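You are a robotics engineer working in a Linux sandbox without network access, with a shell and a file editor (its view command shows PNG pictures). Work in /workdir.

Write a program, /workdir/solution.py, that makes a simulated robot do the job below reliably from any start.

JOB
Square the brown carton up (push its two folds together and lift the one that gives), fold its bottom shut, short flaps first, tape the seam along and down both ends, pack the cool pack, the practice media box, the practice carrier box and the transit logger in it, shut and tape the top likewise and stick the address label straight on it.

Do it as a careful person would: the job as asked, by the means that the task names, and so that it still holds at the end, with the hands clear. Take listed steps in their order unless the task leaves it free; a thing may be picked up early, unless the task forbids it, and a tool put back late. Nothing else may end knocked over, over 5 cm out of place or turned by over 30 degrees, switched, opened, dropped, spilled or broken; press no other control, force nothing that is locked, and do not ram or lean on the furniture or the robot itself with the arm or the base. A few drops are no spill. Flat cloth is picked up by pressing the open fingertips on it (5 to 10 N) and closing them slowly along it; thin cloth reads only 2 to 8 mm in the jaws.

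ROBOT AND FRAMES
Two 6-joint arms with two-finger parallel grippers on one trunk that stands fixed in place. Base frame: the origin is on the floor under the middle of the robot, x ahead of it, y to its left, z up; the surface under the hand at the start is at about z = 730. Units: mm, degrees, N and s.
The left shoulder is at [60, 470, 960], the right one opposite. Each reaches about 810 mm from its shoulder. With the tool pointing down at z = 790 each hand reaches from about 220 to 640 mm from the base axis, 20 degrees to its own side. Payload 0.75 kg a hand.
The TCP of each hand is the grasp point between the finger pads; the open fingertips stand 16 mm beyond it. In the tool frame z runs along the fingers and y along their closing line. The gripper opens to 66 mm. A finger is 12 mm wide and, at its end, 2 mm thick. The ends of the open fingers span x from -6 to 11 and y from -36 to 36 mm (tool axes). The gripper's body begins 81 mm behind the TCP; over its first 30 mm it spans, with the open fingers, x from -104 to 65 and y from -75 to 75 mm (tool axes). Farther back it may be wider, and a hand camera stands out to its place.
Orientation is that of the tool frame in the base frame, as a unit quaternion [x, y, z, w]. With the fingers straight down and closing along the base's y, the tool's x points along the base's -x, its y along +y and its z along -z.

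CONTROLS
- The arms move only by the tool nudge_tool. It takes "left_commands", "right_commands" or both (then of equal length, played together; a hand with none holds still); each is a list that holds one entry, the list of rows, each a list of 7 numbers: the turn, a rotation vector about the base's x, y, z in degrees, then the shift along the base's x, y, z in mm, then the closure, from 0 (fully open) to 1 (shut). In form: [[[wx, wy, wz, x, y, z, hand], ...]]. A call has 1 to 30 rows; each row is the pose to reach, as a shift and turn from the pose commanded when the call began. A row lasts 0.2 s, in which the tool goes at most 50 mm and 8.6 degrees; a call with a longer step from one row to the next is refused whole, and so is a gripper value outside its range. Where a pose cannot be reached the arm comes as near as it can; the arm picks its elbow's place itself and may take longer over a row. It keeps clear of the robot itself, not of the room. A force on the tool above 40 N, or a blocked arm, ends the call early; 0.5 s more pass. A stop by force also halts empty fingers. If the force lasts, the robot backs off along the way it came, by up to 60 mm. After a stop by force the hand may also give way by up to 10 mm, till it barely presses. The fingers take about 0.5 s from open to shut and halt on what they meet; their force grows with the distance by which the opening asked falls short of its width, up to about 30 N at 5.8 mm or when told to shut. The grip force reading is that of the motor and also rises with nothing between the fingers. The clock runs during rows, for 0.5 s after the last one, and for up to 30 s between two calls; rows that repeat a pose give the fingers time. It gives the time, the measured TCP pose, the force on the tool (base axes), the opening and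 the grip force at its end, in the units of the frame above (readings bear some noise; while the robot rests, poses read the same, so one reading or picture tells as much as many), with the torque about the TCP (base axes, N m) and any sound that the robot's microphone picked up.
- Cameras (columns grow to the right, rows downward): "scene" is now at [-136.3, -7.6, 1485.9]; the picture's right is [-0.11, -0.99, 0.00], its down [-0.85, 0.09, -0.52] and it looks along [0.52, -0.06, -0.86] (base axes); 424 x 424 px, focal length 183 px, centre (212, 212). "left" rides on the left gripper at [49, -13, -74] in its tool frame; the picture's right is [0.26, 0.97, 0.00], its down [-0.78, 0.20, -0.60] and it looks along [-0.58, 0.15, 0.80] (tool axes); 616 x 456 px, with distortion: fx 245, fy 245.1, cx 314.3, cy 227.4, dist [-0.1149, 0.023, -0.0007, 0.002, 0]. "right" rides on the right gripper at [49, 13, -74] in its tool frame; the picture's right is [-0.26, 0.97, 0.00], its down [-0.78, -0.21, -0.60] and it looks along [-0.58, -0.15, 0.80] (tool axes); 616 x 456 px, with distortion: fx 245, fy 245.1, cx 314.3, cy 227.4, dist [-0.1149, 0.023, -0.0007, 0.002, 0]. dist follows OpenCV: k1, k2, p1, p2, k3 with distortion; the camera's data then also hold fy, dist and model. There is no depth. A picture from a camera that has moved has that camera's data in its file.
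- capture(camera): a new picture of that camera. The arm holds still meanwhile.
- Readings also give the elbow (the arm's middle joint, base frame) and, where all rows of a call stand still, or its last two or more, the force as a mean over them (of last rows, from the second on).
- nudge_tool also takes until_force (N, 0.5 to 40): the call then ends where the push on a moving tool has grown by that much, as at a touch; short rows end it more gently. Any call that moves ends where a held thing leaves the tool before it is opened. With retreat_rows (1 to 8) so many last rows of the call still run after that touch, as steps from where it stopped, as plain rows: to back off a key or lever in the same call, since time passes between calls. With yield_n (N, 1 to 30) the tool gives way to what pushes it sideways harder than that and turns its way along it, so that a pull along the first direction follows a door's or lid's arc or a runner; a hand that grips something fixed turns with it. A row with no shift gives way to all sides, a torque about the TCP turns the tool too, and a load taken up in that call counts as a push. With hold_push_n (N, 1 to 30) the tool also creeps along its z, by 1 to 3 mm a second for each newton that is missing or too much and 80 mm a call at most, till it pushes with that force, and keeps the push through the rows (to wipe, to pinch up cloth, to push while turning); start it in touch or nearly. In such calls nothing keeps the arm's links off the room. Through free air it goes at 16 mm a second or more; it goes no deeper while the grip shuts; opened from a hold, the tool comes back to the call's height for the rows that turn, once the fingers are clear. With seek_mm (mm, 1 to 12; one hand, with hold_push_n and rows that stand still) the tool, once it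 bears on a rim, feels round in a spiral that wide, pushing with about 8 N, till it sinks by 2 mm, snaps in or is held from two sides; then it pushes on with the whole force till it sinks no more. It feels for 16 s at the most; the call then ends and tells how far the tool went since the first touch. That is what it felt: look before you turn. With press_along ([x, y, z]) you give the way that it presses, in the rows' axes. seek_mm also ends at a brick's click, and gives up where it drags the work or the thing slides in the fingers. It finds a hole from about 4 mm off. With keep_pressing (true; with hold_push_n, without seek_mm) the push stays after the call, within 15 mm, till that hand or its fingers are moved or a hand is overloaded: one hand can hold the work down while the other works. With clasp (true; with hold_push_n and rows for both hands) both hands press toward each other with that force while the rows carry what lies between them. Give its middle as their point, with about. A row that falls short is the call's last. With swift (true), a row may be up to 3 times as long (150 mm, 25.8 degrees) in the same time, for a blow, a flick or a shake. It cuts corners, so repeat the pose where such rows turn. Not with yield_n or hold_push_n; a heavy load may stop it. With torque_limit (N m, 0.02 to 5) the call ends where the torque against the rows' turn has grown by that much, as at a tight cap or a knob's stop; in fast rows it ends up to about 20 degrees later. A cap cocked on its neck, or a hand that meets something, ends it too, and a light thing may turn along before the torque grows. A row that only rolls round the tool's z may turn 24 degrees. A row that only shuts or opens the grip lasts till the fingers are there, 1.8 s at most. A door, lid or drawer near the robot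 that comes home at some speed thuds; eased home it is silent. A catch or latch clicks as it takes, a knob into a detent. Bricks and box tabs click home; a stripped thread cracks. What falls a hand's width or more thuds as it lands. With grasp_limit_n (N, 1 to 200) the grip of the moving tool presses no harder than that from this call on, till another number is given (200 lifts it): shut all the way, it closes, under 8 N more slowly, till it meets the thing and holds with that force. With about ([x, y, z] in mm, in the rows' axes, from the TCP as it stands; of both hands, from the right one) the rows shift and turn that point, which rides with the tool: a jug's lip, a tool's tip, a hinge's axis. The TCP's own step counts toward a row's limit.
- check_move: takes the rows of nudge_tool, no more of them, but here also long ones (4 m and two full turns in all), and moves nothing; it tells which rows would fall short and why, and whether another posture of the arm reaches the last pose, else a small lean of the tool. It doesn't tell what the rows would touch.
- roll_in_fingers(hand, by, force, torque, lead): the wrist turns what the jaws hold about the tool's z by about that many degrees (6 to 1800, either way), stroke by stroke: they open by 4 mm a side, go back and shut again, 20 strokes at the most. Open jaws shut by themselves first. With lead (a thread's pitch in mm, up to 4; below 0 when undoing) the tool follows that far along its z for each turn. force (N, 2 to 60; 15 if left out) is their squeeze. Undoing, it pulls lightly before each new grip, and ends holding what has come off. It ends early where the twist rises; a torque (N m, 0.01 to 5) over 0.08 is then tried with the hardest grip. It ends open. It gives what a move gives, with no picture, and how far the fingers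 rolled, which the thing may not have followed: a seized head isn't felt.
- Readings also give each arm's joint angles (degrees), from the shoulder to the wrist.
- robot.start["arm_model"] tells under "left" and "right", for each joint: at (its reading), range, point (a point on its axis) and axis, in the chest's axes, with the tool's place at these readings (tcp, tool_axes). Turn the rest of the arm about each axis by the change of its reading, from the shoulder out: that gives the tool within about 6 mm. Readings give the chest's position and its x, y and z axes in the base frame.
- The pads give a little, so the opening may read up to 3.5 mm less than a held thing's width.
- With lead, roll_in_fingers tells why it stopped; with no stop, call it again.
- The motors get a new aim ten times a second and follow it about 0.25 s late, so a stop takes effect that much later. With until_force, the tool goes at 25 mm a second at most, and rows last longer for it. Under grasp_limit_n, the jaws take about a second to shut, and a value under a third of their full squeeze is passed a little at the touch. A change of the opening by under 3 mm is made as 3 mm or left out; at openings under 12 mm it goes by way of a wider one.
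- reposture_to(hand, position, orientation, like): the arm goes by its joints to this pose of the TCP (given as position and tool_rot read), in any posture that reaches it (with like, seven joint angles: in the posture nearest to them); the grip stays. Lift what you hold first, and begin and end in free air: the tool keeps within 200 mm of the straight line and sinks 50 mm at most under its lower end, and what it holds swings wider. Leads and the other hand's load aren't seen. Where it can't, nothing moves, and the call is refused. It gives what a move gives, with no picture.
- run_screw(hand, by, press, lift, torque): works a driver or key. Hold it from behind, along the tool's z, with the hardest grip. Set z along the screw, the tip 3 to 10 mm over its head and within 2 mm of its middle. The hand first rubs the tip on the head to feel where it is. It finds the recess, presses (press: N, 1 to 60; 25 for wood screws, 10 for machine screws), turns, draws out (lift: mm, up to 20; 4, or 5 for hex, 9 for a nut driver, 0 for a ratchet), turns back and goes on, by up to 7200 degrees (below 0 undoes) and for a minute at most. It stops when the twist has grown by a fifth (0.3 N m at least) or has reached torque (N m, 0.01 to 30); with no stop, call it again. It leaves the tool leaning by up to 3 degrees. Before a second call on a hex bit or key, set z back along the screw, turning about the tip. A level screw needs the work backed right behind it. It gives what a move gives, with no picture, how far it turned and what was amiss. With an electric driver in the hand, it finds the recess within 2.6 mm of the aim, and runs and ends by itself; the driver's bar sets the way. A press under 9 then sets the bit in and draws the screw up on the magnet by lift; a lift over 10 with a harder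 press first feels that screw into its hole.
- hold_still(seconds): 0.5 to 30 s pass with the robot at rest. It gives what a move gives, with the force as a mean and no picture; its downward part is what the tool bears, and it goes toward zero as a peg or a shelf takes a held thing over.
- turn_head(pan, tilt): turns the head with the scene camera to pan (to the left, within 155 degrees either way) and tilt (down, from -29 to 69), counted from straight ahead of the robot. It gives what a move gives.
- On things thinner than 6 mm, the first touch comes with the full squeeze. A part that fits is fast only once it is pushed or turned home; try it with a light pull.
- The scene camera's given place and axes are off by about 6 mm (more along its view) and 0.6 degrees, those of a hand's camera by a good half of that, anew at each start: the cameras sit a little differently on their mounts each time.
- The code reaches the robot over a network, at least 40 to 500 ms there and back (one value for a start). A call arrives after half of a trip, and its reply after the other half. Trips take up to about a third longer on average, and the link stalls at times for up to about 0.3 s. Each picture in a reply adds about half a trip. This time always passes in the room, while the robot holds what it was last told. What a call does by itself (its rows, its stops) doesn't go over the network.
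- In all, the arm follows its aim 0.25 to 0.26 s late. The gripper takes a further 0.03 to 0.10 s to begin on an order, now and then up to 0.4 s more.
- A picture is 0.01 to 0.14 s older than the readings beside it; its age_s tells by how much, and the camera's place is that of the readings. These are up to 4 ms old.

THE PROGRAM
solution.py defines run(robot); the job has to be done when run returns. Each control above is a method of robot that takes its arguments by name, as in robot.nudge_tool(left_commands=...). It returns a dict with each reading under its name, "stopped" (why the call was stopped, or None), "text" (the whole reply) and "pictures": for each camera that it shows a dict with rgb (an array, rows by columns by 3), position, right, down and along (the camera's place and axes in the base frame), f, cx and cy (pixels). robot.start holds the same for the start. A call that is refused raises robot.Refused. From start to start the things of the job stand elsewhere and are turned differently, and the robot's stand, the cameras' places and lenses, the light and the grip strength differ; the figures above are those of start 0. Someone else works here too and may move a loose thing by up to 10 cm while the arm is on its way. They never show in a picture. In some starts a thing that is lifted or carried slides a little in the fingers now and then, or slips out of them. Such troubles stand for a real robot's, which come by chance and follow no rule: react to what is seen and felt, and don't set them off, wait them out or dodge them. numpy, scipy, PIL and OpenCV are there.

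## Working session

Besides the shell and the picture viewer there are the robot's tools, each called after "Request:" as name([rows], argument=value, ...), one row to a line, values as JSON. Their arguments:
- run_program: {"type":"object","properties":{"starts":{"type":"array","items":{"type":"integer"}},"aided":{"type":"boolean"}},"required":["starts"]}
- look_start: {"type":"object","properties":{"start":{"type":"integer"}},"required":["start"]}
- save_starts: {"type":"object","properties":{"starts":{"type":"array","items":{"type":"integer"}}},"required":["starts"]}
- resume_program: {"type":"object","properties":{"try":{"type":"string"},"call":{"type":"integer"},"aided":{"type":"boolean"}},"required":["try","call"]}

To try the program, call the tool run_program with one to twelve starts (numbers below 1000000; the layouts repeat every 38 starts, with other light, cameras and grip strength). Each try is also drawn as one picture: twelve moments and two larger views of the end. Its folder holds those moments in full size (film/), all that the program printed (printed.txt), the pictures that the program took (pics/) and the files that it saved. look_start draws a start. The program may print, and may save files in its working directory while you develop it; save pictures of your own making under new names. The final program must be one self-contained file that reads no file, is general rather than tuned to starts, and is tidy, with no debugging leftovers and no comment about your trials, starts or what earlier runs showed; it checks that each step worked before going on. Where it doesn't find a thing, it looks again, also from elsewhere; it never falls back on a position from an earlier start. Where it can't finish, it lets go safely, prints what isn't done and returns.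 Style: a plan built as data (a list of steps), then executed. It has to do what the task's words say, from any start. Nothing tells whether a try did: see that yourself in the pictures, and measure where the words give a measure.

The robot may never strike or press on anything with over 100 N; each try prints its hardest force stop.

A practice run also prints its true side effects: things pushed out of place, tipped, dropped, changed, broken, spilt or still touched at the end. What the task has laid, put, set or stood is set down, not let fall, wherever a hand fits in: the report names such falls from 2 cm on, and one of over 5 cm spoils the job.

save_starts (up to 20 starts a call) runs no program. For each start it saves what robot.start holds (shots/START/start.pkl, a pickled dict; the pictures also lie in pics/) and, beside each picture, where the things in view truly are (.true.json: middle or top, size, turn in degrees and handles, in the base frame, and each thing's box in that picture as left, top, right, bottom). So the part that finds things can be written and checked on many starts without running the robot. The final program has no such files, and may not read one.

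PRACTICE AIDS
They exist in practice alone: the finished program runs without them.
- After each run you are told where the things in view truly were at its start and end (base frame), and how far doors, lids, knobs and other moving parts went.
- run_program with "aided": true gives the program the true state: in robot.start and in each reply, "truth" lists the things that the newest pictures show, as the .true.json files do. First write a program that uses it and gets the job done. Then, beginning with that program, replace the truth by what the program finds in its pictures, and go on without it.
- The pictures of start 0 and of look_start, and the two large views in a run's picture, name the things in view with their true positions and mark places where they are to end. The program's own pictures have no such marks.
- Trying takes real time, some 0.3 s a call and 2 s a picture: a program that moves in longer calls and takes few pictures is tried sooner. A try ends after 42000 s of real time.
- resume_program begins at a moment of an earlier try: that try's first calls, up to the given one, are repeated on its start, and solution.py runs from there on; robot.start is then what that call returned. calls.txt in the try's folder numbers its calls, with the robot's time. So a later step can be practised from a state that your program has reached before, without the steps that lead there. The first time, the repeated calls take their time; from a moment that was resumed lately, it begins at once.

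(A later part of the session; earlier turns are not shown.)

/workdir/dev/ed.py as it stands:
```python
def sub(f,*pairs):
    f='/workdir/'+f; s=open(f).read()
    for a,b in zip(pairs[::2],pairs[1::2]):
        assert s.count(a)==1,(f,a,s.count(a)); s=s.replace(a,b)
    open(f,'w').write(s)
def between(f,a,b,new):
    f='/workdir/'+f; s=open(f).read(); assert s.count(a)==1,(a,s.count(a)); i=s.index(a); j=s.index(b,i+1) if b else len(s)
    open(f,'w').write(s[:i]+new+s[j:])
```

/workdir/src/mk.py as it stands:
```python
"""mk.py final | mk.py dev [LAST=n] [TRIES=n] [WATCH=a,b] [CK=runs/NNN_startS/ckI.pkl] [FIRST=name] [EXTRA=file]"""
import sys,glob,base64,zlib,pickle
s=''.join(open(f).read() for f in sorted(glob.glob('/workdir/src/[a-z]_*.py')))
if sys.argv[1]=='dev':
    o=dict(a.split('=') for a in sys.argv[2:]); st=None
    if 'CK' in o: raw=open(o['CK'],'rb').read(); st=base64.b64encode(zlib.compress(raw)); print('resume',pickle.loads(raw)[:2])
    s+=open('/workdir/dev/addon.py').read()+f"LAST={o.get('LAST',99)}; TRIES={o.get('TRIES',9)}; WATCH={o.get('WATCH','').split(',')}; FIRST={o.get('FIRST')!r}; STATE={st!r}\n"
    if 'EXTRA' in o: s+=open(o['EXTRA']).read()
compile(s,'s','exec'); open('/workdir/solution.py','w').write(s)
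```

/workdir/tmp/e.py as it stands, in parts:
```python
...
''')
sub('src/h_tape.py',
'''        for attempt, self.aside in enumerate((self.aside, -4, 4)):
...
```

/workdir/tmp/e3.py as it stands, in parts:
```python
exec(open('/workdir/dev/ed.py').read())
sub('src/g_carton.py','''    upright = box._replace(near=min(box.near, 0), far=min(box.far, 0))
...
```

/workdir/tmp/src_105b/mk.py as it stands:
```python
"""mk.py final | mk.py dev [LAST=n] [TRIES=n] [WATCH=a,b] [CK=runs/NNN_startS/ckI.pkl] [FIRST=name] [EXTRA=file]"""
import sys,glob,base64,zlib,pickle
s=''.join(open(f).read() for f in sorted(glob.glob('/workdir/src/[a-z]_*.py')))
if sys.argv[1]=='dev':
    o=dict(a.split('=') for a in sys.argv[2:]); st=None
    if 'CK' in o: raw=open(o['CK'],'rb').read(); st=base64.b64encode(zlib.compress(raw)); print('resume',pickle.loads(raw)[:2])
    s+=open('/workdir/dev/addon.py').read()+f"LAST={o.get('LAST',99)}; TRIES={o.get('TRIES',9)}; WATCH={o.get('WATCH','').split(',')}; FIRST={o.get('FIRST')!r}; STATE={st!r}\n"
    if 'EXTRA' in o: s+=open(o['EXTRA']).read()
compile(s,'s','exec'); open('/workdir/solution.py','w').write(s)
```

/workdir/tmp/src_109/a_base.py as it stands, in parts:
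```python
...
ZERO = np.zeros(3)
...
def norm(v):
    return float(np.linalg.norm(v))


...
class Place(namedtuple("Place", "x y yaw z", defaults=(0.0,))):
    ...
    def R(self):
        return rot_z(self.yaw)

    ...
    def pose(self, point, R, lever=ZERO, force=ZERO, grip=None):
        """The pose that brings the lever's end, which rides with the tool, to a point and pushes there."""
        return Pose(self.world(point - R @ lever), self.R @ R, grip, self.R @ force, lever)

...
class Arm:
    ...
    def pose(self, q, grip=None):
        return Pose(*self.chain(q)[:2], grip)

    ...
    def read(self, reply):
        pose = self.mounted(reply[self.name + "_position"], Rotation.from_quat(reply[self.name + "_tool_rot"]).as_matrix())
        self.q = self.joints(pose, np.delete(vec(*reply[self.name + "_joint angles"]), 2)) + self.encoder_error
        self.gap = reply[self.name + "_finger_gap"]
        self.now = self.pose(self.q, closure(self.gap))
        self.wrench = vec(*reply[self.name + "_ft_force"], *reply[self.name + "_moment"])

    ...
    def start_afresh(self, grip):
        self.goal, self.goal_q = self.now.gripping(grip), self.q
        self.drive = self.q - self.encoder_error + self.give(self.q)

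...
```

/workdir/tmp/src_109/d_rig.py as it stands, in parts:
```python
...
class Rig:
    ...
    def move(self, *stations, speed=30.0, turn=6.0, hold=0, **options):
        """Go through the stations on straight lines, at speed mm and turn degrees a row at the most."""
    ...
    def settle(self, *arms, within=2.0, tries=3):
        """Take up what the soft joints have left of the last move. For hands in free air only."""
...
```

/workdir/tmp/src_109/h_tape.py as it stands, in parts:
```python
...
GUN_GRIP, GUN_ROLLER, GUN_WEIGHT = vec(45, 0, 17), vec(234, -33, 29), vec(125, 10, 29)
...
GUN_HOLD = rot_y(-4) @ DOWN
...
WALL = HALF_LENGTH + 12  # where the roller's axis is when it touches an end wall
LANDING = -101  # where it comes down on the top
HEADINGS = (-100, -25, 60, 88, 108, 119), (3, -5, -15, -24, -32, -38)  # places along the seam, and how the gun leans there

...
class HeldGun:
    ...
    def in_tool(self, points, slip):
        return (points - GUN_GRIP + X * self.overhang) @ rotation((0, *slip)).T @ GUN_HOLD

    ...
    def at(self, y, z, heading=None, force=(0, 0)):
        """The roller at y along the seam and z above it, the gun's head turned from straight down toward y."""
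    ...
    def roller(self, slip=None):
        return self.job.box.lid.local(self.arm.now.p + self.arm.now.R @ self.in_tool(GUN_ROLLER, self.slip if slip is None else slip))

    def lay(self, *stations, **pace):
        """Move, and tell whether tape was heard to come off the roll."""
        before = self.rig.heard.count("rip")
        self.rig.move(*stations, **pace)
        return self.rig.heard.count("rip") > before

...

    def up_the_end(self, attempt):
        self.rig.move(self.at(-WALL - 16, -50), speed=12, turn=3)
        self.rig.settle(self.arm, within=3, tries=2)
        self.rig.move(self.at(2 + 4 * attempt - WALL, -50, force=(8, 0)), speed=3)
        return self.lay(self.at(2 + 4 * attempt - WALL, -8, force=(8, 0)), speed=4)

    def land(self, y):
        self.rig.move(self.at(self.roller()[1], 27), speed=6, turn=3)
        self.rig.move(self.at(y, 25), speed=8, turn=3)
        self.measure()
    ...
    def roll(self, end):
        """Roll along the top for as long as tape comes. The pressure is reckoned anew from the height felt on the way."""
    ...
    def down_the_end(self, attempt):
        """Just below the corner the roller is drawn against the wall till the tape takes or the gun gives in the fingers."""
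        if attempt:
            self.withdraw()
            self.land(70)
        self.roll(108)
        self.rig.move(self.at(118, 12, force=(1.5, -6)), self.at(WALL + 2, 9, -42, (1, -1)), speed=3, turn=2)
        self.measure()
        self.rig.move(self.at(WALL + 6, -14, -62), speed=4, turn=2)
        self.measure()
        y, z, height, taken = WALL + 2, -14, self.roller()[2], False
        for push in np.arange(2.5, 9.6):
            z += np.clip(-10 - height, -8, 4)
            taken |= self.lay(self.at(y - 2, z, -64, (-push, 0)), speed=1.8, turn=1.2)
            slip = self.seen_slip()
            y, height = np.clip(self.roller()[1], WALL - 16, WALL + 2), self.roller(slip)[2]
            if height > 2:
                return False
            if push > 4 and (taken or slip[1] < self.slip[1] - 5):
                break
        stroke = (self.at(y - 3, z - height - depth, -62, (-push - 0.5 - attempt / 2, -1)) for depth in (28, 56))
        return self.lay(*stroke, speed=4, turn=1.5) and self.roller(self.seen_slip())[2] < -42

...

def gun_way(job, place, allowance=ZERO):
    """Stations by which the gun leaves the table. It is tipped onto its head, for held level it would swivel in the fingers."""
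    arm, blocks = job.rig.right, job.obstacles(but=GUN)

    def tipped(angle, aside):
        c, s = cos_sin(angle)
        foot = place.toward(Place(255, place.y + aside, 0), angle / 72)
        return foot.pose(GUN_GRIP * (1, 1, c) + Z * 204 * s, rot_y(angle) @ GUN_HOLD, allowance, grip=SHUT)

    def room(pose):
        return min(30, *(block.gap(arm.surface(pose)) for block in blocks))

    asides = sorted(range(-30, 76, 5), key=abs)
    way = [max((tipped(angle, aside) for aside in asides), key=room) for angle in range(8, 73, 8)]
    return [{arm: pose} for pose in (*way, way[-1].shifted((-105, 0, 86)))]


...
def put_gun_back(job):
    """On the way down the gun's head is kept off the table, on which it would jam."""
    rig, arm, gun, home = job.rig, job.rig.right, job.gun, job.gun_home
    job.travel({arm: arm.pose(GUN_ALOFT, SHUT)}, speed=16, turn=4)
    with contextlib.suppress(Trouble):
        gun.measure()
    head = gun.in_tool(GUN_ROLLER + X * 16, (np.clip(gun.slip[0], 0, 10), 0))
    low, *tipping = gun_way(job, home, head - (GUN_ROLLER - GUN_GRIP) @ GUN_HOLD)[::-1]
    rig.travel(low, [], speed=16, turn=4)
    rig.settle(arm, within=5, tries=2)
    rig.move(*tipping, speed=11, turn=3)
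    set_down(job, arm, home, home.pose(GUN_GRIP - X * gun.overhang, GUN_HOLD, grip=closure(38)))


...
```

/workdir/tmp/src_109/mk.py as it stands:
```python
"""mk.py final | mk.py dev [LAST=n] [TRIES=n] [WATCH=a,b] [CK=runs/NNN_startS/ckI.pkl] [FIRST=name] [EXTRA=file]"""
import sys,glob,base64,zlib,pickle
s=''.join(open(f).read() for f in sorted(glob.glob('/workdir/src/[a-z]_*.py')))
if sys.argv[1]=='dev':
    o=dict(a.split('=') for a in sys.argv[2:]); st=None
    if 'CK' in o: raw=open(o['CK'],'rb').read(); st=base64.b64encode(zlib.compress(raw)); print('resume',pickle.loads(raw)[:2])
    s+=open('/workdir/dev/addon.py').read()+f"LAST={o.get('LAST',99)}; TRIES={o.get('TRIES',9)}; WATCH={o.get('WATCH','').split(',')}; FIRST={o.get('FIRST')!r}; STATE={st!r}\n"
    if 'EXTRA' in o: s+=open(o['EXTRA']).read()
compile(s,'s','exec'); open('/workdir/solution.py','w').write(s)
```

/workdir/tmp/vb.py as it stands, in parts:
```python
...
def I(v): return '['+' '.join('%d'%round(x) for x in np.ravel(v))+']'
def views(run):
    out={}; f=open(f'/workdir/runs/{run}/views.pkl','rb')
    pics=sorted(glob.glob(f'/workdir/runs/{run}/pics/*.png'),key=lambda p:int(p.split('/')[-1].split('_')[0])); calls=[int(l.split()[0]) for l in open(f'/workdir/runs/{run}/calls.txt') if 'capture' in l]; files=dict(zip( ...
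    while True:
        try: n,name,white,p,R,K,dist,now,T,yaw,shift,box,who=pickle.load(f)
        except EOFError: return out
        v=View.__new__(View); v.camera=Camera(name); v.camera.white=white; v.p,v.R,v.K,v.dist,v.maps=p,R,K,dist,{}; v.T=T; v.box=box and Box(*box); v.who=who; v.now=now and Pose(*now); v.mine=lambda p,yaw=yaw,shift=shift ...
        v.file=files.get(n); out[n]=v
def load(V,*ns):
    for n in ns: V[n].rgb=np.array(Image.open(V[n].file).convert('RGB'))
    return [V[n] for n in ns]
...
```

```bash
cd /workdir && grep -H -B1 "held thing left" runs/{098,099,10[0-9]}_start*/log.txt | grep -v "^--" | sed -E 's/runs.//; s/.log.txt//; s/l\[[^r]*r\[/r[/; s/: the held.*//' | cut -c1-100 | paste - - | grep "right hand" | cut -c1-190; cat > tmp/g4.py <<'E'
exec(open('/workdir/tmp/vb.py').read())
import os
fs=sorted(glob.glob('/workdir/runs/112_start119/pics/*scene.png'))[-5]
a=np.array(Image.open(fs).convert('RGB'))[40:260,180:400]
b=np.array(Image.open(sorted(glob.glob('/workdir/runs/112_start119/film/*.png'))[-1]).convert('RGB')); print(b.shape,sorted(os.listdir('/workdir/runs/112_start119/film')))
Image.fromarray(np.hstack([cv2.resize(a,(600,600),interpolation=cv2.INTER_CUBIC),cv2.resize(b,None,fx=600/len(b),fy=600/len(b))])).save('/workdir/tmp/m.png')
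E
python3 tmp/g4.py
```

```text
103_start16-334 507 t put_back:1736 r[-308 -190 106]e[1 0 1]g19  roller[-233 -256 -65] 	103_start16:  STOP 335 stopped in row 14 (right hand)
103_start16:!! stopped in row 14 (right hand)	105_start39-54 72 m pick:1057 r[341 -483 248]e[0 0 0]  
107_start88:  STOP 959 stopped in row 29 (right hand)	107_start88:!! stopped in row 29 (right hand)
109_start78-639 909 t take_gun:1770 r[318 -489 530]e[1 -1 1]g18  roller[-16 -311 394] 	109_start78:  STOP 640 stopped in row 12 (right hand)
109_start78:!! stopped in row 12 (right hand)	
(400, 640, 3) ['00_266s.png', '01_285s.png', '02_310s.png', '03_345s.png', '04_358s.png', '05_365s.png', '06_375s.png', '07_383s.png', '08_392s.png', '09_400s.png', '10_411s.png', '11_416s.png']
```

View /workdir/tmp/m.png

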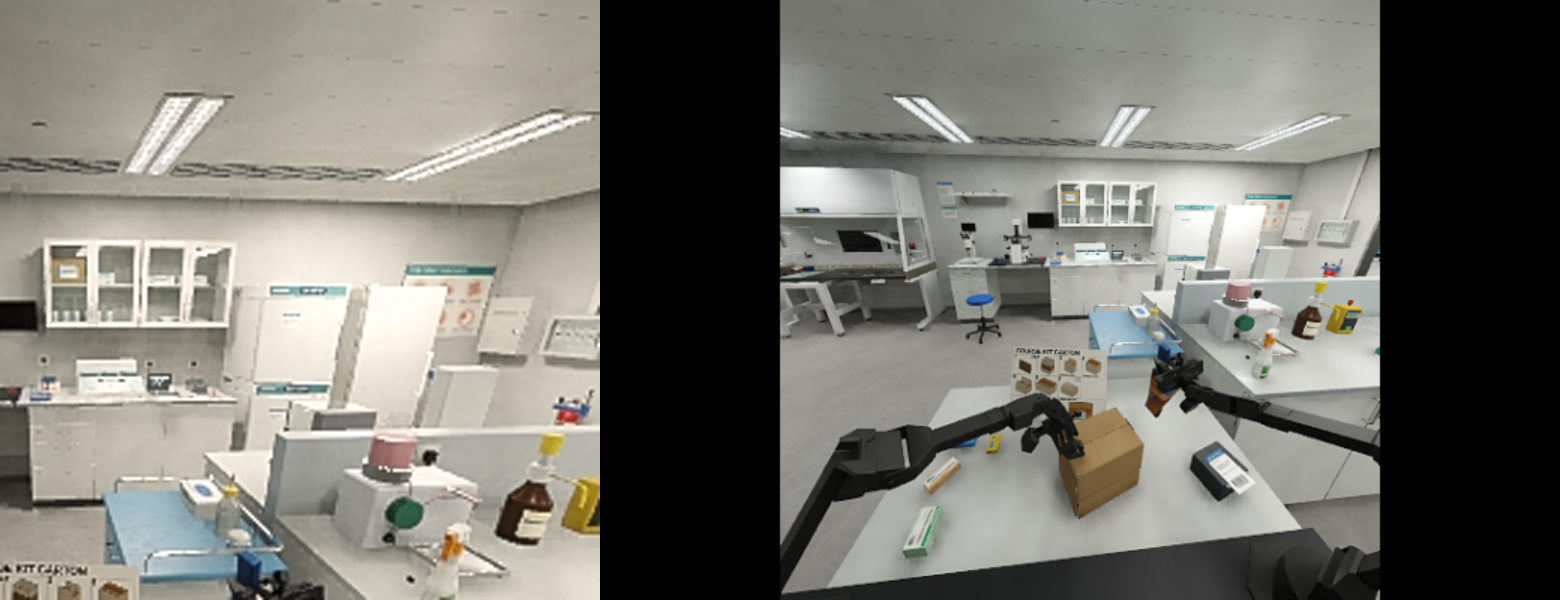

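```bash
cd /workdir && cat > tmp/e1.py <<'E'
exec(open('/workdir/dev/ed.py').read())
sub('src/h_tape.py',
'HEADINGS = (-100, -25, 60, 88, 108, 119), (3, -5, -15, -24, -32, -38)  # places along the seam, and how the gun leans there',
'HEADINGS = (-118, -100, -25, 60, 88, 108, 119), (-5, 3, -5, -15, -24, -32, -38)  # places along the seam, and the gun\'s lean',
'''        """Move, and tell whether tape was heard to come off the roll."""''','''        """Move, and tell how often tape was heard to come off the roll."""''',
'return self.rig.heard.count("rip") > before','return self.rig.heard.count("rip") - before',
'''    def up_the_end(self, attempt):
        self.rig.move(self.at(-WALL - 16, -50), speed=12, turn=3)
        self.rig.settle(self.arm, within=3, tries=2)
        self.rig.move(self.at(2 + 4 * attempt - WALL, -50, force=(8, 0)), speed=3)
        return self.lay(self.at(2 + 4 * attempt - WALL, -8, force=(8, 0)), speed=4)
''','''    def up_the_end(self, attempt):
        """The push grows on the way up, since the gun gives in the fingers; the more so if the tape doesn't take at once."""
        self.rig.move(self.at(-WALL - 16, -50), speed=12, turn=3)
        self.rig.settle(self.arm, within=3, tries=2)
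        self.rig.move(self.at(2 - WALL, -50, force=(3, 0)), speed=3)
        taken = self.lay(self.at(2 - WALL, -50, force=(7.5, 0)), speed=3)
        push = 9.5 if taken and not attempt else 12
        return taken + self.lay(self.at(2 - WALL, -9, force=(push, 0)), self.at(2 - WALL, -5, force=(8, 0)), speed=4) > 1
''',
'y, z, height, taken = WALL + 2, -14, self.roller()[2], False','y, z, height, taken = WALL + 2, -14, self.roller()[2], 0',
'taken |= self.lay(','taken += self.lay(',
'def gun_way(job, place, allowance=ZERO):','def gun_way(job, place, allowance=ZERO, slip=0.0):',
'angle / 72)','angle / 68)',
'for angle in range(8, 73, 8)]','for angle in np.linspace(8, 68 - slip, 9)]',
'''    head = gun.in_tool(GUN_ROLLER + X * 16, (np.clip(gun.slip[0], 0, 10), 0))
    low, *tipping = gun_way(job, home, head - (GUN_ROLLER - GUN_GRIP) @ GUN_HOLD)[::-1]''',
'''    slip = np.clip(gun.slip[0], 0, 10)
    head = gun.in_tool(GUN_ROLLER + X * 16, (slip, 0))
    low, *tipping = gun_way(job, home, head - (GUN_ROLLER - GUN_GRIP) @ GUN_HOLD, slip)[::-1]''')
E
python3 tmp/e1.py; grep -n "short" runs/109_start122/calls.txt | head -3 | cut -c1-600; cat src/g_carton.py
```

```text
# ---------------------------------------------------------------- opening the flat carton

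def sliding_way(job):
    """Places through which the flat carton gets to its spot without brushing the tape gun."""
    start = job.places[FLAT]
    gun = job.places[GUN].world(np.vstack([disc(124, 27, 5, 53)[0], skin((-62, 0, 5), (70, 11, 5))]))
    way = [start]
    for share in np.linspace(0, 1, 7)[1:]:
        place = start.toward(job.flat_spot, share)
        while FLAT.blocks(place)[0].gap(gun) < 8:
            place = place._replace(y=place.y + 3)
        way.append(place)
    return way


def slide_flat(job):
    rig = job.rig

    def hands(place, start, z, press=0.0, drag=0.0):
        station = {}
        for arm, along in zip(rig.arms, (78, -130)):
            spot = (np.clip(0.5 * (390 - start.world((0, along, 0))[0]), -35, 50), along, z)
            x, y, _ = max((end.world(spot) - arm.shoulder for end in (start, job.flat_spot)), key=norm)
            R = rot_z(bearing(y, x) - start.yaw / 2) @ rot_y(-np.clip((np.hypot(x, y) - 535) / 3.5, 6, 28)) @ DOWN
            onward = unit(job.flat_spot.world(spot) - start.world(spot)) @ place.R
            station[arm] = place.tip(spot, R, onward * drag - Z * press)
        return station

    for _ in range(4):
        clear_room(job)
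        start = job.approach(FLAT, lambda place: hands(place, place, 85))
        if start.distance(job.flat_spot) < 16:
            return
        way = sliding_way(job)
        rig.move(hands(start, start, 28), speed=20)
        rig.move(hands(start, start, 10, 4), speed=6)
        rig.move(*(hands(place, start, 10, 4, 3) for place in way), speed=9, turn=2.5)
        rig.move(hands(way[-1], start, 85), speed=15)
        job.places[FLAT] = way[-1]
        job.find(FLAT, *rig.arms)
    raise Trouble("the flat carton does not follow the fingers")


def buckle(job):
    """Push the folds together and lift the right one. Gives the carton's place and where the folds' fingers stood."""
    rig, (left, right) = job.rig, job.rig.arms

    def hands(flat, left_tip, right_tip, left_force=ZERO, right_force=ZERO):
        return {left: flat.tip(left_tip, sideways(left, 22), left_force), right: flat.tip(right_tip, sideways(right, 0), right_force)}

    def tips():
        return [flat.local(arm.now.tip) * (0, 1, 1) for arm in rig.arms]

    flat = job.approach(FLAT, *(lambda flat, z=z: hands(flat, (0, 126, z), (0, -280, z)) for z in (85, 22)))
    if flat.distance(job.flat_spot) > 25:
        raise Trouble("the flat carton is off its spot")
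    rig.move(hands(flat, (0, 126, 0), (0, -280, -3), (0, 0, -5)), speed=5)
    pin, heel = tips()
    if max(pin[2], heel[2]) > 7:
        raise Trouble("a finger came down on the carton")
    rig.move(hands(flat, pin, heel + Z * 4, (0, 0, -8)))
    heel[1] = pin[1] - 388

    def squeeze(push, lift=0, press=0):
        return hands(flat, pin, heel + (0, lift ** 2 / 500, lift), (0, -0.7 * push, -10), (0, push, -press))

    rig.move(squeeze(3, 4), squeeze(4, press=5), squeeze(8, press=4), speed=3.5)
    heel = tips()[1]
    push = min(16 + 1.5 * job.attempt, 21)
    rig.move(squeeze(8, 18), speed=3)
    span = np.subtract(*tips())[1]
    rig.move(squeeze(push, 18), speed=4, hold=3)
    rig.move(squeeze(push, 45), squeeze(14, 68), speed=3.5)
    if span - np.subtract(*tips())[1] < 12.5:
        rig.move(squeeze(3, 4), hands(flat, pin + (0, 5, 15), heel + (0, -12, 15)), speed=8)
        raise Trouble("neither fold gave")
    return flat, pin, heel


def open_up(job):
    """Raise the fold that has given till the carton stays open."""
    rig, (left, right) = job.rig, job.rig.arms

    def fold(angle, push=0.0, off=ZERO):
        c, s = cos_sin(angle)
        return {right: flat.tip(heel + (0, 150 * (1 - c), 150 * s - angle / 10) + off, sideways(right, 0), Y * push)}

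    if not job.box:
        slide_flat(job)
        flat, pin, heel = buckle(job)
        del job.places[FLAT]
        job.box = Box(*flat.world((0, pin[1] - 195, 0))[:2], flat.yaw, 0, -90, -64, 0, 0, 0, 0, ON_FLAPS).resting()
        rig.move({left: flat.tip(pin, sideways(left, 28), (0, -1, -5)), **fold(38, 2)}, speed=8)
        rig.move(*(fold(angle, 1) for angle in (45, 56, 67, 80, 67, 56, 45)), speed=12)
        rig.move({left: flat.tip(pin + (0, 15, 40), sideways(left, 28)), **fold(45, off=(0, -45, 15))}, speed=12)
    job.box, agreement = job.box.fitted(rig.look("scene", *rig.arms), shear=8)
    if job.box.shear < -74 or agreement < 0.85:
        job.box, job.places[FLAT] = None, job.flat_spot
        raise Trouble("the carton has stayed flat")


def square_up(job):
    """Bend the lying carton as far past square as it goes, for it springs back.

    The right hand pushes its upper corner against the left hand at its lower one. Before that has to make way,
    the right hand bears down, so that the table holds the carton.
    """
    rig, (left, right) = job.rig, job.rig.arms

    def base(box):
        return Place(*box.middle.world(-Y * HALF_WIDTH * cos_sin(box.shear)[1])[:2], box.yaw)

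    def pin(box, off=ZERO, press=0.0):
        return {left: base(box).tip(vec(0, 127, 4) + off, sideways(left, 37), -press * vec(0, 0.2, 1))}

    def corner(box, angle, off=ZERO, force=ZERO):
        c, s = cos_sin(angle)
        return {right: base(box).tip(vec(0, -105 - 146 * c, 150 * s - 12) + off, rot_x(21) @ DOWN, force, finger=-1)}

    def leaning(box, y, shear):
        return box._replace(**Place(*base(box).world(Y * y)[:2], box.yaw)._asdict(), shear=shear).resting()

    def squat(box):
        return max(box.shear + 82, job.slant)

    def hands(out, up):
        return lambda box: {**pin(box, (0, out / 3, up + 20)), **corner(box, squat(box), (0, -out, up))}

    if job.attempt and abs(job.see_box(shear=8).shear) < 20:
        return
    if abs(base(job.box).y - job.flat_spot.y) > 110:
        raise Trouble("the carton has slid too near the other things")
    box = job.approach(None, hands(40, 50), hands(21, 0), shear=8)
    rig.move(pin(box, press=3.5), speed=5)
    rig.move(*(corner(box, angle, force=Y) for angle in np.linspace(squat(box), 89, 6)), speed=9)
    off = ZERO
    for _ in range(6):
        span = base(box).local(left.now.tip)[1] - base(box).local(right.now.tip)[1]
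        lack = vec(0, span - 196, 26 - (right.now.p[2] - right.goal.p[2]))
        if lack.max() < 4:
            break
        off = off + np.clip(lack, 0, 10) * (0, 0.8, -1)
        rig.move(corner(box, 89, off, Y), speed=4)
    height = right.now.p[2]
    rig.move(*(pin(box, way) for way in ((0, 12, 8), (0, 70, 80), (0, 180, 200))), speed=20)
    missed = lack[2] > 12
    if missed or right.now.p[2] < height - 8:
        rig.move(corner(box, 75, (0, -10, 20)), corner(box, 90, (0, -80, 60)), speed=12)
        job.slant += -5 if missed else 4
        job.box = box if missed else leaning(box, 30, -55)
        raise Trouble("the carton's corner is not under the finger")
    rig.move(*(corner(box, angle, off + Z * max(0.7 * (angle - 115), 0), Y) for angle in np.linspace(96, 137, 7)), speed=8)
    rig.move(corner(box, 125, Z * 26), corner(box, 95, (0, -15, 44)), corner(box, 90, (0, -80, 60)), speed=12)
    job.box = leaning(box, -15, -12)
    if abs(job.see_box(shear=6).shear) > 25:
        raise Trouble("the carton sprang back out of square")


# ---------------------------------------------------------------- carrying the carton between the hands

def clasp(arm, middle, turn, tilt, gap=0.0, force=0.0, spot=ZERO, roll=0.0, spin=0.0, grip=OPEN):
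    """Fingertips against an end wall of the carton, which is turned by turn about its middle."""
    R = turn @ rot_y(roll) @ sideways(arm, 90 - tilt) @ rot_z(spin)
    inward = -arm.side * turn[:, 1]
    edge = np.clip(29 * R[:, 0] @ inward, -5, 5)
    return middle.pose(turn @ spot - inward * (HALF_LENGTH + gap), R, vec(edge, 0, FINGER), inward * force, grip)


def raised(place, by):
    return place._replace(z=place.z + by)


def stand_up(job):
    """Turn the lying carton so that its bottom flaps point up."""
    rig, (left, right) = job.rig, job.rig.arms

    def hands(middle, angle, gap=0.0, force=7.0):
        shared = dict(middle=middle, turn=rot_y(angle), gap=gap, force=0 if gap else force, spot=Z * 26)
        return {left: clasp(left, tilt=16, roll=-45, **shared),
                right: clasp(right, tilt=16 * (1 - angle / 45), roll=45, spin=180, **shared)}

    start = job.approach(None, lambda box: hands(raised(box.middle, 80), 0, 60), lambda box: hands(box.middle, 0, 25), shear=4).middle
    end = job.folding_spot._replace(z=ON_FLAPS)
    rig.move(hands(start, 0), speed=6)
    rig.move(hands(raised(start, 30), 0), speed=10)
    rig.move(*(hands(raised(end, 50), angle) for angle in range(0, 91, 15)), hands(raised(end, 12), 90), speed=14, turn=5)
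    rig.move(hands(raised(end, -3), 90), speed=4)
    rig.move(hands(end, 90, 25), hands(raised(end, 120), 90, 90), speed=15)
    job.box = job.box._replace(**end._asdict(), pitch=0)
    job.see_box(shear=4)


def slide_box(job, spot, within):
    """Slide the standing carton to a spot."""
    rig = job.rig

    def hands(middle, gap=0.0):
        relief = np.clip(3 * (job.box.yaw - 18), 0, 45)  # keeps the left wrist off its stops
        return {arm: clasp(arm, middle, rot_z(job.box.shear), tilt, gap, 0 if gap else 6, Z * (33 - roll / 2), roll, 180)
                for arm, tilt, roll in zip(rig.arms, (16, 26), (relief, 0))}

    for _ in range(3):
        if job.box.middle.distance(spot) < within:
            return
        start = job.approach(None, lambda box: hands(raised(box.middle, 70), 55), lambda box: hands(box.middle, 22)).middle
        end = spot._replace(z=start.z)
        rig.move(hands(start), speed=6)
        rig.move(hands(raised(start, 3)), hands(raised(end, 3)), speed=8, turn=2)
        rig.move(hands(end), speed=5)
        rig.move(hands(end, 25), hands(raised(end, 70), 55), speed=15)
        job.box = job.box._replace(**end._asdict())
        job.see_box()
    if job.box.middle.distance(spot) > 2 * within:
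        raise Trouble("the carton does not slide to its spot")


def turn_over(job):
    """Set the carton on its taped bottom: the left hand turns it, the shut right one is the pivot."""
    rig, (left, right) = job.rig, job.rig.arms

    def hands(middle, angle, gap=0.0):
        force, turn = 0 if gap else 7, rot_y(-angle) @ rot_z(job.box.shear)
        pivot = turn @ (0, -HALF_LENGTH, -19) + Y * HALF_LENGTH
        return {left: clasp(left, middle, turn, 14 * cos_sin(angle)[0], gap, force, Z * -19),
                right: clasp(right, middle, np.eye(3), 14, gap, force, pivot, spin=180, grip=SHUT)}

    start = job.approach(None, lambda box: hands(raised(box.middle, 100), 0, 70), lambda box: hands(box.middle, 0, 25)).middle
    end = job.folding_spot._replace(z=ON_BOTTOM)
    high = end._replace(z=180)
    rig.move(hands(start, 0), speed=6)
    rig.move(hands(raised(start, 40), 0), hands(high, 0), speed=10, turn=2)
    rig.move(*(hands(high, angle) for angle in range(15, 181, 15)), turn=5)
    rig.move(hands(raised(end, 15), 180), speed=10)
    rig.move(hands(raised(end, -2), 180), speed=4)
    rig.move(hands(raised(end, 4), 180, 25), hands(raised(end, 160), 180, 70), speed=15)
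    job.box, job.taped = Box(*end, 0, -job.box.shear, 0, 0, 0, 0, ON_BOTTOM), False
    job.see_box()


# ---------------------------------------------------------------- the flaps

LOCKING = 19  # from this fold on, a long flap keeps the short ones down


def inspect(job):
    """Look at the carton from both ends, to see how far its flaps are folded."""
    job.travel({arm: job.box.lid.tip((0, 185 * arm.side, 55), sideways(arm, 80)) for arm in job.rig.arms})
    views, free = job.rig.look("scene", *job.rig.arms), dict.fromkeys(FLAPS, 24)
    box, agreement = job.box.fitted(views, **free)
    if agreement < 0.9:
        raise Trouble("the carton does not stand as it should")
    if not job.taped:
        upright = box._replace(near=min(box.near, 0), far=min(box.far, 0))
        box = box.or_else(upright.fitted(views, x=0, y=0, yaw=0, near=16, far=16)[0], views)
    job.box = box._replace(**{flap: min(getattr(box, flap), 90) for flap in FLAPS})
    return views


def spread_flaps(job):
    """Bend the long flaps outward, to let the hand in."""
    rig = job.rig

    def hands(box, angle, back=0.0, up=0.0):
        c, s = cos_sin(angle)
        station = {}
        for arm in rig.arms:
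            mirror = vec(-arm.side, 1, 1)
            outward = vec(c, 0, -s) * mirror
            point = vec(75 + 55 * s, 0, 55 * c + up) * mirror - outward * (back + 4)
            R = rot_y(arm.side * (12 - angle / 10)) @ sideways(arm, 40)
            station[arm] = box.rim.tip(point, R, ZERO if back else outward * 4.5, SHUT)
        return station

    box = job.approach(None, lambda box: hands(box, 0, 16, 70))
    rig.move(hands(box, 0, 16), speed=25)
    rig.settle(*rig.arms)
    rig.move(*(hands(box, angle) for angle in (0, 15, 30, 45)), speed=8)
    rig.move(hands(box, 5, 10), hands(box, 0, 12, 70), speed=15)
    job.box = box._replace(near=-14, far=-14)
    inspect(job)
    if max(job.box.near, job.box.far) > -6:
        raise Trouble("the long flaps do not stay apart")


def fold_short_flaps(job):
    rig = job.rig

    def hands(box, angle, out=0.0, up=0.0):
        radius = np.interp(angle, (30, 60, 90, 120), (55, 52, 42, 36)) + up
        lean = np.interp(angle, (0, 30, 60, 90, 120), (78, 55, 30, 22, 18))
        c, s = cos_sin(angle)
        off = out + 3 + 5 * abs(cos_sin(angle + lean)[0])
        push = 0 if out else (40 + 1.5 * angle) / radius
        return {arm: box.rim.tip((0, arm.side * (110 - radius * s + off * c), radius * c + off * s - 3.75), sideways(arm, lean),
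                                 -push * vec(0, arm.side * c, s)) for arm in rig.arms}

    slide_box(job, job.folding_spot, 30)
    box = job.approach(None, lambda box: hands(box, 0, 60, 20), lambda box: hands(box, 0, 22), shear=3, near=8, far=8)
    rig.move(*(hands(box, angle) for angle in range(0, 91, 10)), speed=8, turn=4)
    rig.move(hands(box, 108), speed=4)
    rig.move(hands(box, 90), hands(box, 60), hands(box, 45, 20), hands(box, 40, 50, 80), speed=15)
    job.box = box._replace(left=50, right=50, shear=np.clip(box.shear, -2.4, 2.4))
    inspect(job)
    if min(job.box.left, job.box.right) < 33:
        raise Trouble("the short flaps do not stay folded")


def on_long_flap(box, side, angle, y, R, radius=56.0, off=0.0, press=0.0, finger=0):
    """Fingertips on the outside of the near (-1) or far (1) long flap, bending it to the angle, or off it."""
    c, s = cos_sin(angle)
    outward = vec(side * c, 0, s)
    point = vec(side * (77 - radius * s), y, radius * c) + outward * (3 + off)
    force = ZERO if off else -outward * min(45 + 2.9 * angle, 226) / radius - Z * press
    return box.rim.tip(point, R, force, OPEN if finger else SHUT, finger)


def fold_far_flap(job):
    """Both hands hold the short flaps down while the right one rolls the far flap over them; the left one creases it."""
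    rig, (left, right) = job.rig, job.rig.arms

    def near_hand(box, point, lean=55, force=ZERO):
        return {left: box.rim.tip(point, rot_z(-14) @ sideways(left, lean), force)}

    def far_hand(box, point, roll=0, force=ZERO):
        return {right: box.rim.tip(point, rot_y(-min(1.1 * roll, 22)) @ sideways(right, 52) @ rot_z(-roll), force, finger=-1)}

    def astride(box, y, z):
        near, far = (55 * cos_sin(min(fold, 0))[1] for fold in (box.near, box.far))
        return {**near_hand(box, (near - 74, y, z + 5)), **far_hand(box, (34 - far, -y, z))}

    def crease(angle, radius=56, **contact):
        return {left: on_long_flap(box, 1, angle, 25, sideways(left, 12), radius, finger=-1, **contact)}

    if job.box.far > LOCKING:
        return
    slide_box(job, job.folding_spot, 35)
    box = job.approach(None, lambda box: astride(box, 120, 110), near=8, far=8)
    rig.move(astride(box, 84, 50), speed=20)
    rig.move({**near_hand(box, (-74, 84, 26)), **far_hand(box, (25, -86, 22))}, speed=8)
    rig.settle(left, right, tries=2)
    rig.move({**near_hand(box, (-74, 84, -8), force=(0, 0, -10)), **far_hand(box, (25, -86, -8), 0, (0, 0, -11))}, speed=8)
    rig.move(*(far_hand(box, (25, -86, -8), roll, (-roll / 30, 0, -11)) for roll in (20, 40, 57)), turn=4)
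    rig.move(near_hand(box, (-70, 84, 90), 40), crease(45, off=35), speed=15)
    rig.move(crease(45, off=12), speed=12)
    rig.settle(left)
    rig.move(crease(45), crease(60, press=1.5), speed=6)
    rig.bear_down(left)
    rig.move(*(far_hand(box, (x, -86, -8), roll, (0, 0, -1)) for x, roll in ((20, 40), (18, 18))), turn=4)
    rig.move(far_hand(box, (14, -90, 8), 18), far_hand(box, (5, -140, 16), 18), speed=6)
    rig.move({**crease(75, 54, press=2), **far_hand(box, (5, -160, 25), 18)}, crease(90, 52, press=5), speed=6)
    rig.move(crease(70, 54), crease(45, off=5), near_hand(box, (5, 45, 90), 25), speed=12)
    job.box = box._replace(far=47, left=88, right=88)
    inspect(job)
    if job.box.far <= LOCKING:
        raise Trouble("the far flap does not stay over the short ones")


def fold_near_flap(job):
    """The left hand holds the far flap and with it the carton down, the right one folds."""
    rig, (left, right) = job.rig, job.rig.arms

    def hand(arm, box, angle, **contact):
        return {arm: on_long_flap(box, arm.side, angle, 30 * arm.side, sideways(arm, 28), **contact)}

    def hands(box, off):
        return {**hand(left, box, min(box.far, 44), off=off), **hand(right, box, box.near, off=1.6 * off)}

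    def sweep(arm, start, press, creased=False):
        return [hand(arm, box, angle, radius=62 - angle / 9, press=press * (angle == 90), off=float(creased and angle < 75))
                for angle in np.linspace(start, 90, 6)]

    slide_box(job, job.folding_spot, 40)
    box = job.approach(None, lambda box: {arm: pose.shifted(Z * 40) for arm, pose in hands(box, 18).items()}, near=6)
    rig.move(hands(box, 12), speed=15)
    rig.settle(left, right, tries=2)
    rig.move(hands(box, 0.5), *sweep(left, 50, 6, creased=True), speed=5)
    rig.move(*sweep(right, box.near, 3), speed=7)
    rig.move(*({**hand(left, box, angle, off=off), **hand(right, box, angle, off=off)} for angle, off in ((70, 0), (45, 8), (30, 50))),
             speed=12)
    job.box = box._replace(near=47, far=47)
    inspect(job)
    if min(job.box.near, job.box.far) < 38:
        raise Trouble("the long flaps spring back too far")
```

```bash
cd /workdir && cat > tmp/e2.py <<'E'
exec(open('/workdir/dev/ed.py').read())
between('src/d_rig.py','''                if "the held thing left" in stopped and not losers:''','''                    for arm in self.arms:
                        arm.start_afresh(arm.goal.grip)''','''                done = np.argmin([sum(norm(aim - arm.aim) for arm, (aim, _) in row.items()) for row in sent])
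                lack = max(norm(arm.pose(aim).p - arm.pose(arm.aim).p) for arm, (aim, _) in sent[done].items())
                if "the held thing left" in stopped and not losers:
                    track = sent[done:] + track
                elif lack < 15 and not stopped:
                    track = sent[done + 1:] + track
                else:
''')
E
python3 tmp/e2.py; cat > tmp/g4.py <<'E'
exec(open('/workdir/tmp/vb.py').read())
V=views('109_start119'); ims=[]
fs=sorted(glob.glob('/workdir/runs/112_start119/pics/*scene.png'))
for f in (fs[-5],fs[-4]):
    a=np.array(Image.open(f).convert('RGB'))[225:335,255:345]; ims.append(cv2.resize(a,None,fx=5,fy=5,interpolation=cv2.INTER_CUBIC))
ns=[n for n,v in V.items() if v.who[0]=='buckle' and v.camera.name=='right']
V2=views('109_start78'); ns=[n for n,v in V2.items() if v.who[0]=='find_fallen_gun'][:6]; vs=load(V2,*ns)
ims.append(cv2.resize(vs[1].rgb[::-1,::-1],(743,550)))
Image.fromarray(np.hstack(ims)).save('/workdir/tmp/m.png')
E
python3 tmp/g4.py
```

```text
(no output)
```

View /workdir/tmp/m.png

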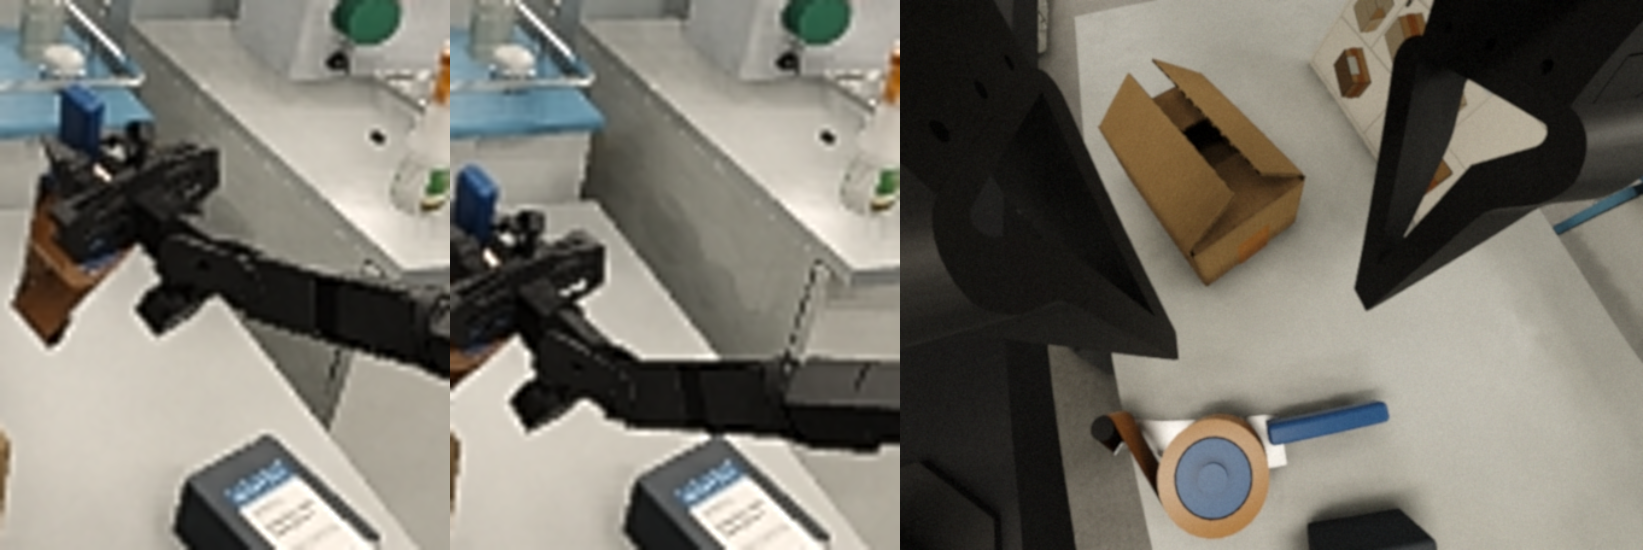

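```bash
cd /workdir && grep -h "fallen\|grip_gun" runs/104_start16/log.txt runs/107_start88/log.txt | sed -E 's/l\[[^r]*r\[/r[/' | cut -c1-110 | head -24; cat > tmp/g5.py <<'E'
exec(open('/workdir/tmp/vb.py').read())
for run in ('104_start16','107_start88','109_start78'):
    V=views(run); ts=[v.T['blue tape gun'] for n,v in V.items() if 'fallen' in v.who[0] and 'blue tape gun' in v.T]; print(run,ts[:1],[ (I(v.now.p),I(v.now.R[:,2]*100)) for v in V.values() if v.who[0]=='fetch_fallen_gun' and v.now][:3])
E
python3 tmp/g5.py; grep -B6 "held thing left" runs/107_start88/log.txt | sed -E 's/l\[[^r]*r\[/r[/' | cut -c1-110 | head -8
```

```text
206 527 t find_fallen_gun:1763 r[-82 -229 93]e[-2 1 1]  
209 530 t find_fallen_gun:1763 r[-207 -461 51]e[1 -2 1]  
212 532 t find_fallen_gun:1763 r[-168 -318 76]e[2 1 3]  
215 538 t fetch_fallen_gun:1785 r[-216 -223 -25]e[-2 1 -1]g50  
218 541 m fetch_fallen_gun:1788 r[-244 -226 -70]e[-1 -1 -1]g50  T[412 -116 19 126] p90 r-0 s-0 bb90 fb90 lb90
222 543 m fetch_fallen_gun:1788 r[-264 -227 -104]e[1 -2 0]g50  T[412 -116 19 126] p90 r-0 s-0 bb90 fb90 lb90
224 545 m grip_gun:1709 r[-265 -227 -104]e[0 -1 0]g22  
227 553 m fetch_fallen_gun:1792 r[-163 -301 -145]e[3 -2 2]g22  roller[20 -360 -144] R[17 -366 -154]w[2 0] T[41
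235 564 t fetch_fallen_gun:1795 r[-173 -319 72]e[-3 -1 -1]  
478 917 m grip_gun:1709 r[-162 -308 -100]e[-1 -3 2]g20  
235 333 m grip_gun:1737 r[-22 -277 -176]e[1 0 1]g20  
465 676 m grip_gun:1737 r[-9 -270 -177]e[0 1 0]g20  
728 1046 m grip_gun:1737 r[-15 -273 -177]e[0 0 0]g20  
957 1373 m grip_gun:1737 r[-27 -263 -177]e[0 0 1]g20  
964 1393 t find_fallen_gun:1791 r[-66 -218 90]e[-1 1 -2]  
967 1396 t find_fallen_gun:1791 r[-180 -455 52]e[1 -1 2]  
970 1398 t find_fallen_gun:1791 r[-150 -313 74]e[0 0 1]  
973 1404 t fetch_fallen_gun:1813 r[-204 -241 -77]e[1 1 1]g50  
976 1407 m fetch_fallen_gun:1816 r[-209 -241 -131]e[-2 -1 -1]g50  
979 1409 m fetch_fallen_gun:1816 r[-209 -241 -174]e[-4 0 -2]g50  
980 1411 m grip_gun:1737 r[-210 -242 -175]e[-4 -1 -3]g22  
982 1418 m fetch_fallen_gun:1820 r[-40 -259 -145]e[2 0 3]g22  roller[150 -286 -141] 
989 1428 t fetch_fallen_gun:1822 r[-153 -313 72]e[-2 -1 -1]  
1024 1469 m grip_gun:1737 r[-14 -261 -177]e[0 1 0]g20  
104_start16 [{'name': 'blue tape gun', 'centre': [284.0, -414.0, 797.0], 'size': [307.0, 125.0, 58.0], 'yaw': -23.0, 'tilt': 33, 'foot_top_z': [687.0, 906.0], 'handles': [[201.0, -397.0, 841.0]]}] [('[287 -394 895]', '[-44 -23 -87]'), ('[261 -406 850]', '[-43 -22 -87]')]
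107_start88 [{'name': 'blue tape gun', 'centre': [328.0, -415.0, 760.0], 'size': [307.0, 125.0, 58.0], 'yaw': -19.0, 'tilt': 1, 'foot_top_z': [727.0, 793.0], 'handles': [[234.0, -402.0, 758.0]]}] [('[281 -419 846]', '[7 -2 -100]'), ('[278 -421 791]', '[5 -3 -100]')]
109_start78 [{'name': 'blue tape gun', 'centre': [364.0, -457.0, 759.0], 'size': [307.0, 125.0, 58.0], 'yaw': 171.0, 'tilt': 0, 'foot_top_z': [730.0, 788.0], 'handles': [[459.0, -454.0, 759.0]]}] []
  find tape gun [414 -408 18] T[416 -406 18 29 0]
954 1369 s take_gun:1751 r[460 -393 6]e[0 1 0]g38  
955 1370 m take_gun:1755 r[460 -392 -1]e[0 2 -2]g38  
956 1371 m ease:531 r[-27 -262 -177]e[0 0 1]g38  
957 1373 m grip_gun:1737 r[-27 -263 -177]e[0 0 1]g20  
  gun [-0.5  0.5] [0 2 2] T[0 1 13 0 0]
  STOP 959 stopped in row 29 (right hand): the held thing left the tool; the commanded pose is now the measure
!! stopped in row 29 (right hand): the held thing left the tool
```

```bash
cd /workdir && timeout 500 python3 dev/dry.py "[3]" 2>&1 | tail -30 | cut -c1-170; python3 src/mk.py dev
```

```text
put_gun_back:230 r level 3:-53 n1
put_gun_back:230 r margin 3:2 n1
put_gun_back:232 r level 3:-44 n1
turn_over:229 r tape 3:2 n1
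turn_over:232 r tape 3:2 n1
spread_flaps:279 l box 3:6 n1
spread_flaps:279 r box 3:6 n1
pack:252 l elbow 3:48 n1
pack:254 l elbow 3:49 n1
set_down:183 l box 3:3 n1
set_down:186 l cool 3:-8 n1
set_down:187 l cool 3:-1 n1
pack:257 l elbow 3:48 n1
set_down:180 l box 3:7 n1
set_down:186 l media 3:-12 n1
set_down:186 l box 3:5 n1
set_down:187 l media 3:-9 n1
set_down:187 l box 3:7 n1
set_down:186 l carrier 3:-10 n1
set_down:187 l carrier 3:-1 n1
set_down:187 l elbow 3:51 n1
set_down:186 l transit 3:-5 n1
set_down:187 l transit 3:0 n1
fold_near_flap:379 r box 3:6 n1
slide_box:210 l margin 3:2 n1
slide_box:211 l margin 3:2 n1
slide_box:211 r tape 3:2 n1
slide_box:212 l margin 3:1 n1
slide_box:212 r tape 3:2 n1
down_the_end:158 r plate 3:24 n1
```

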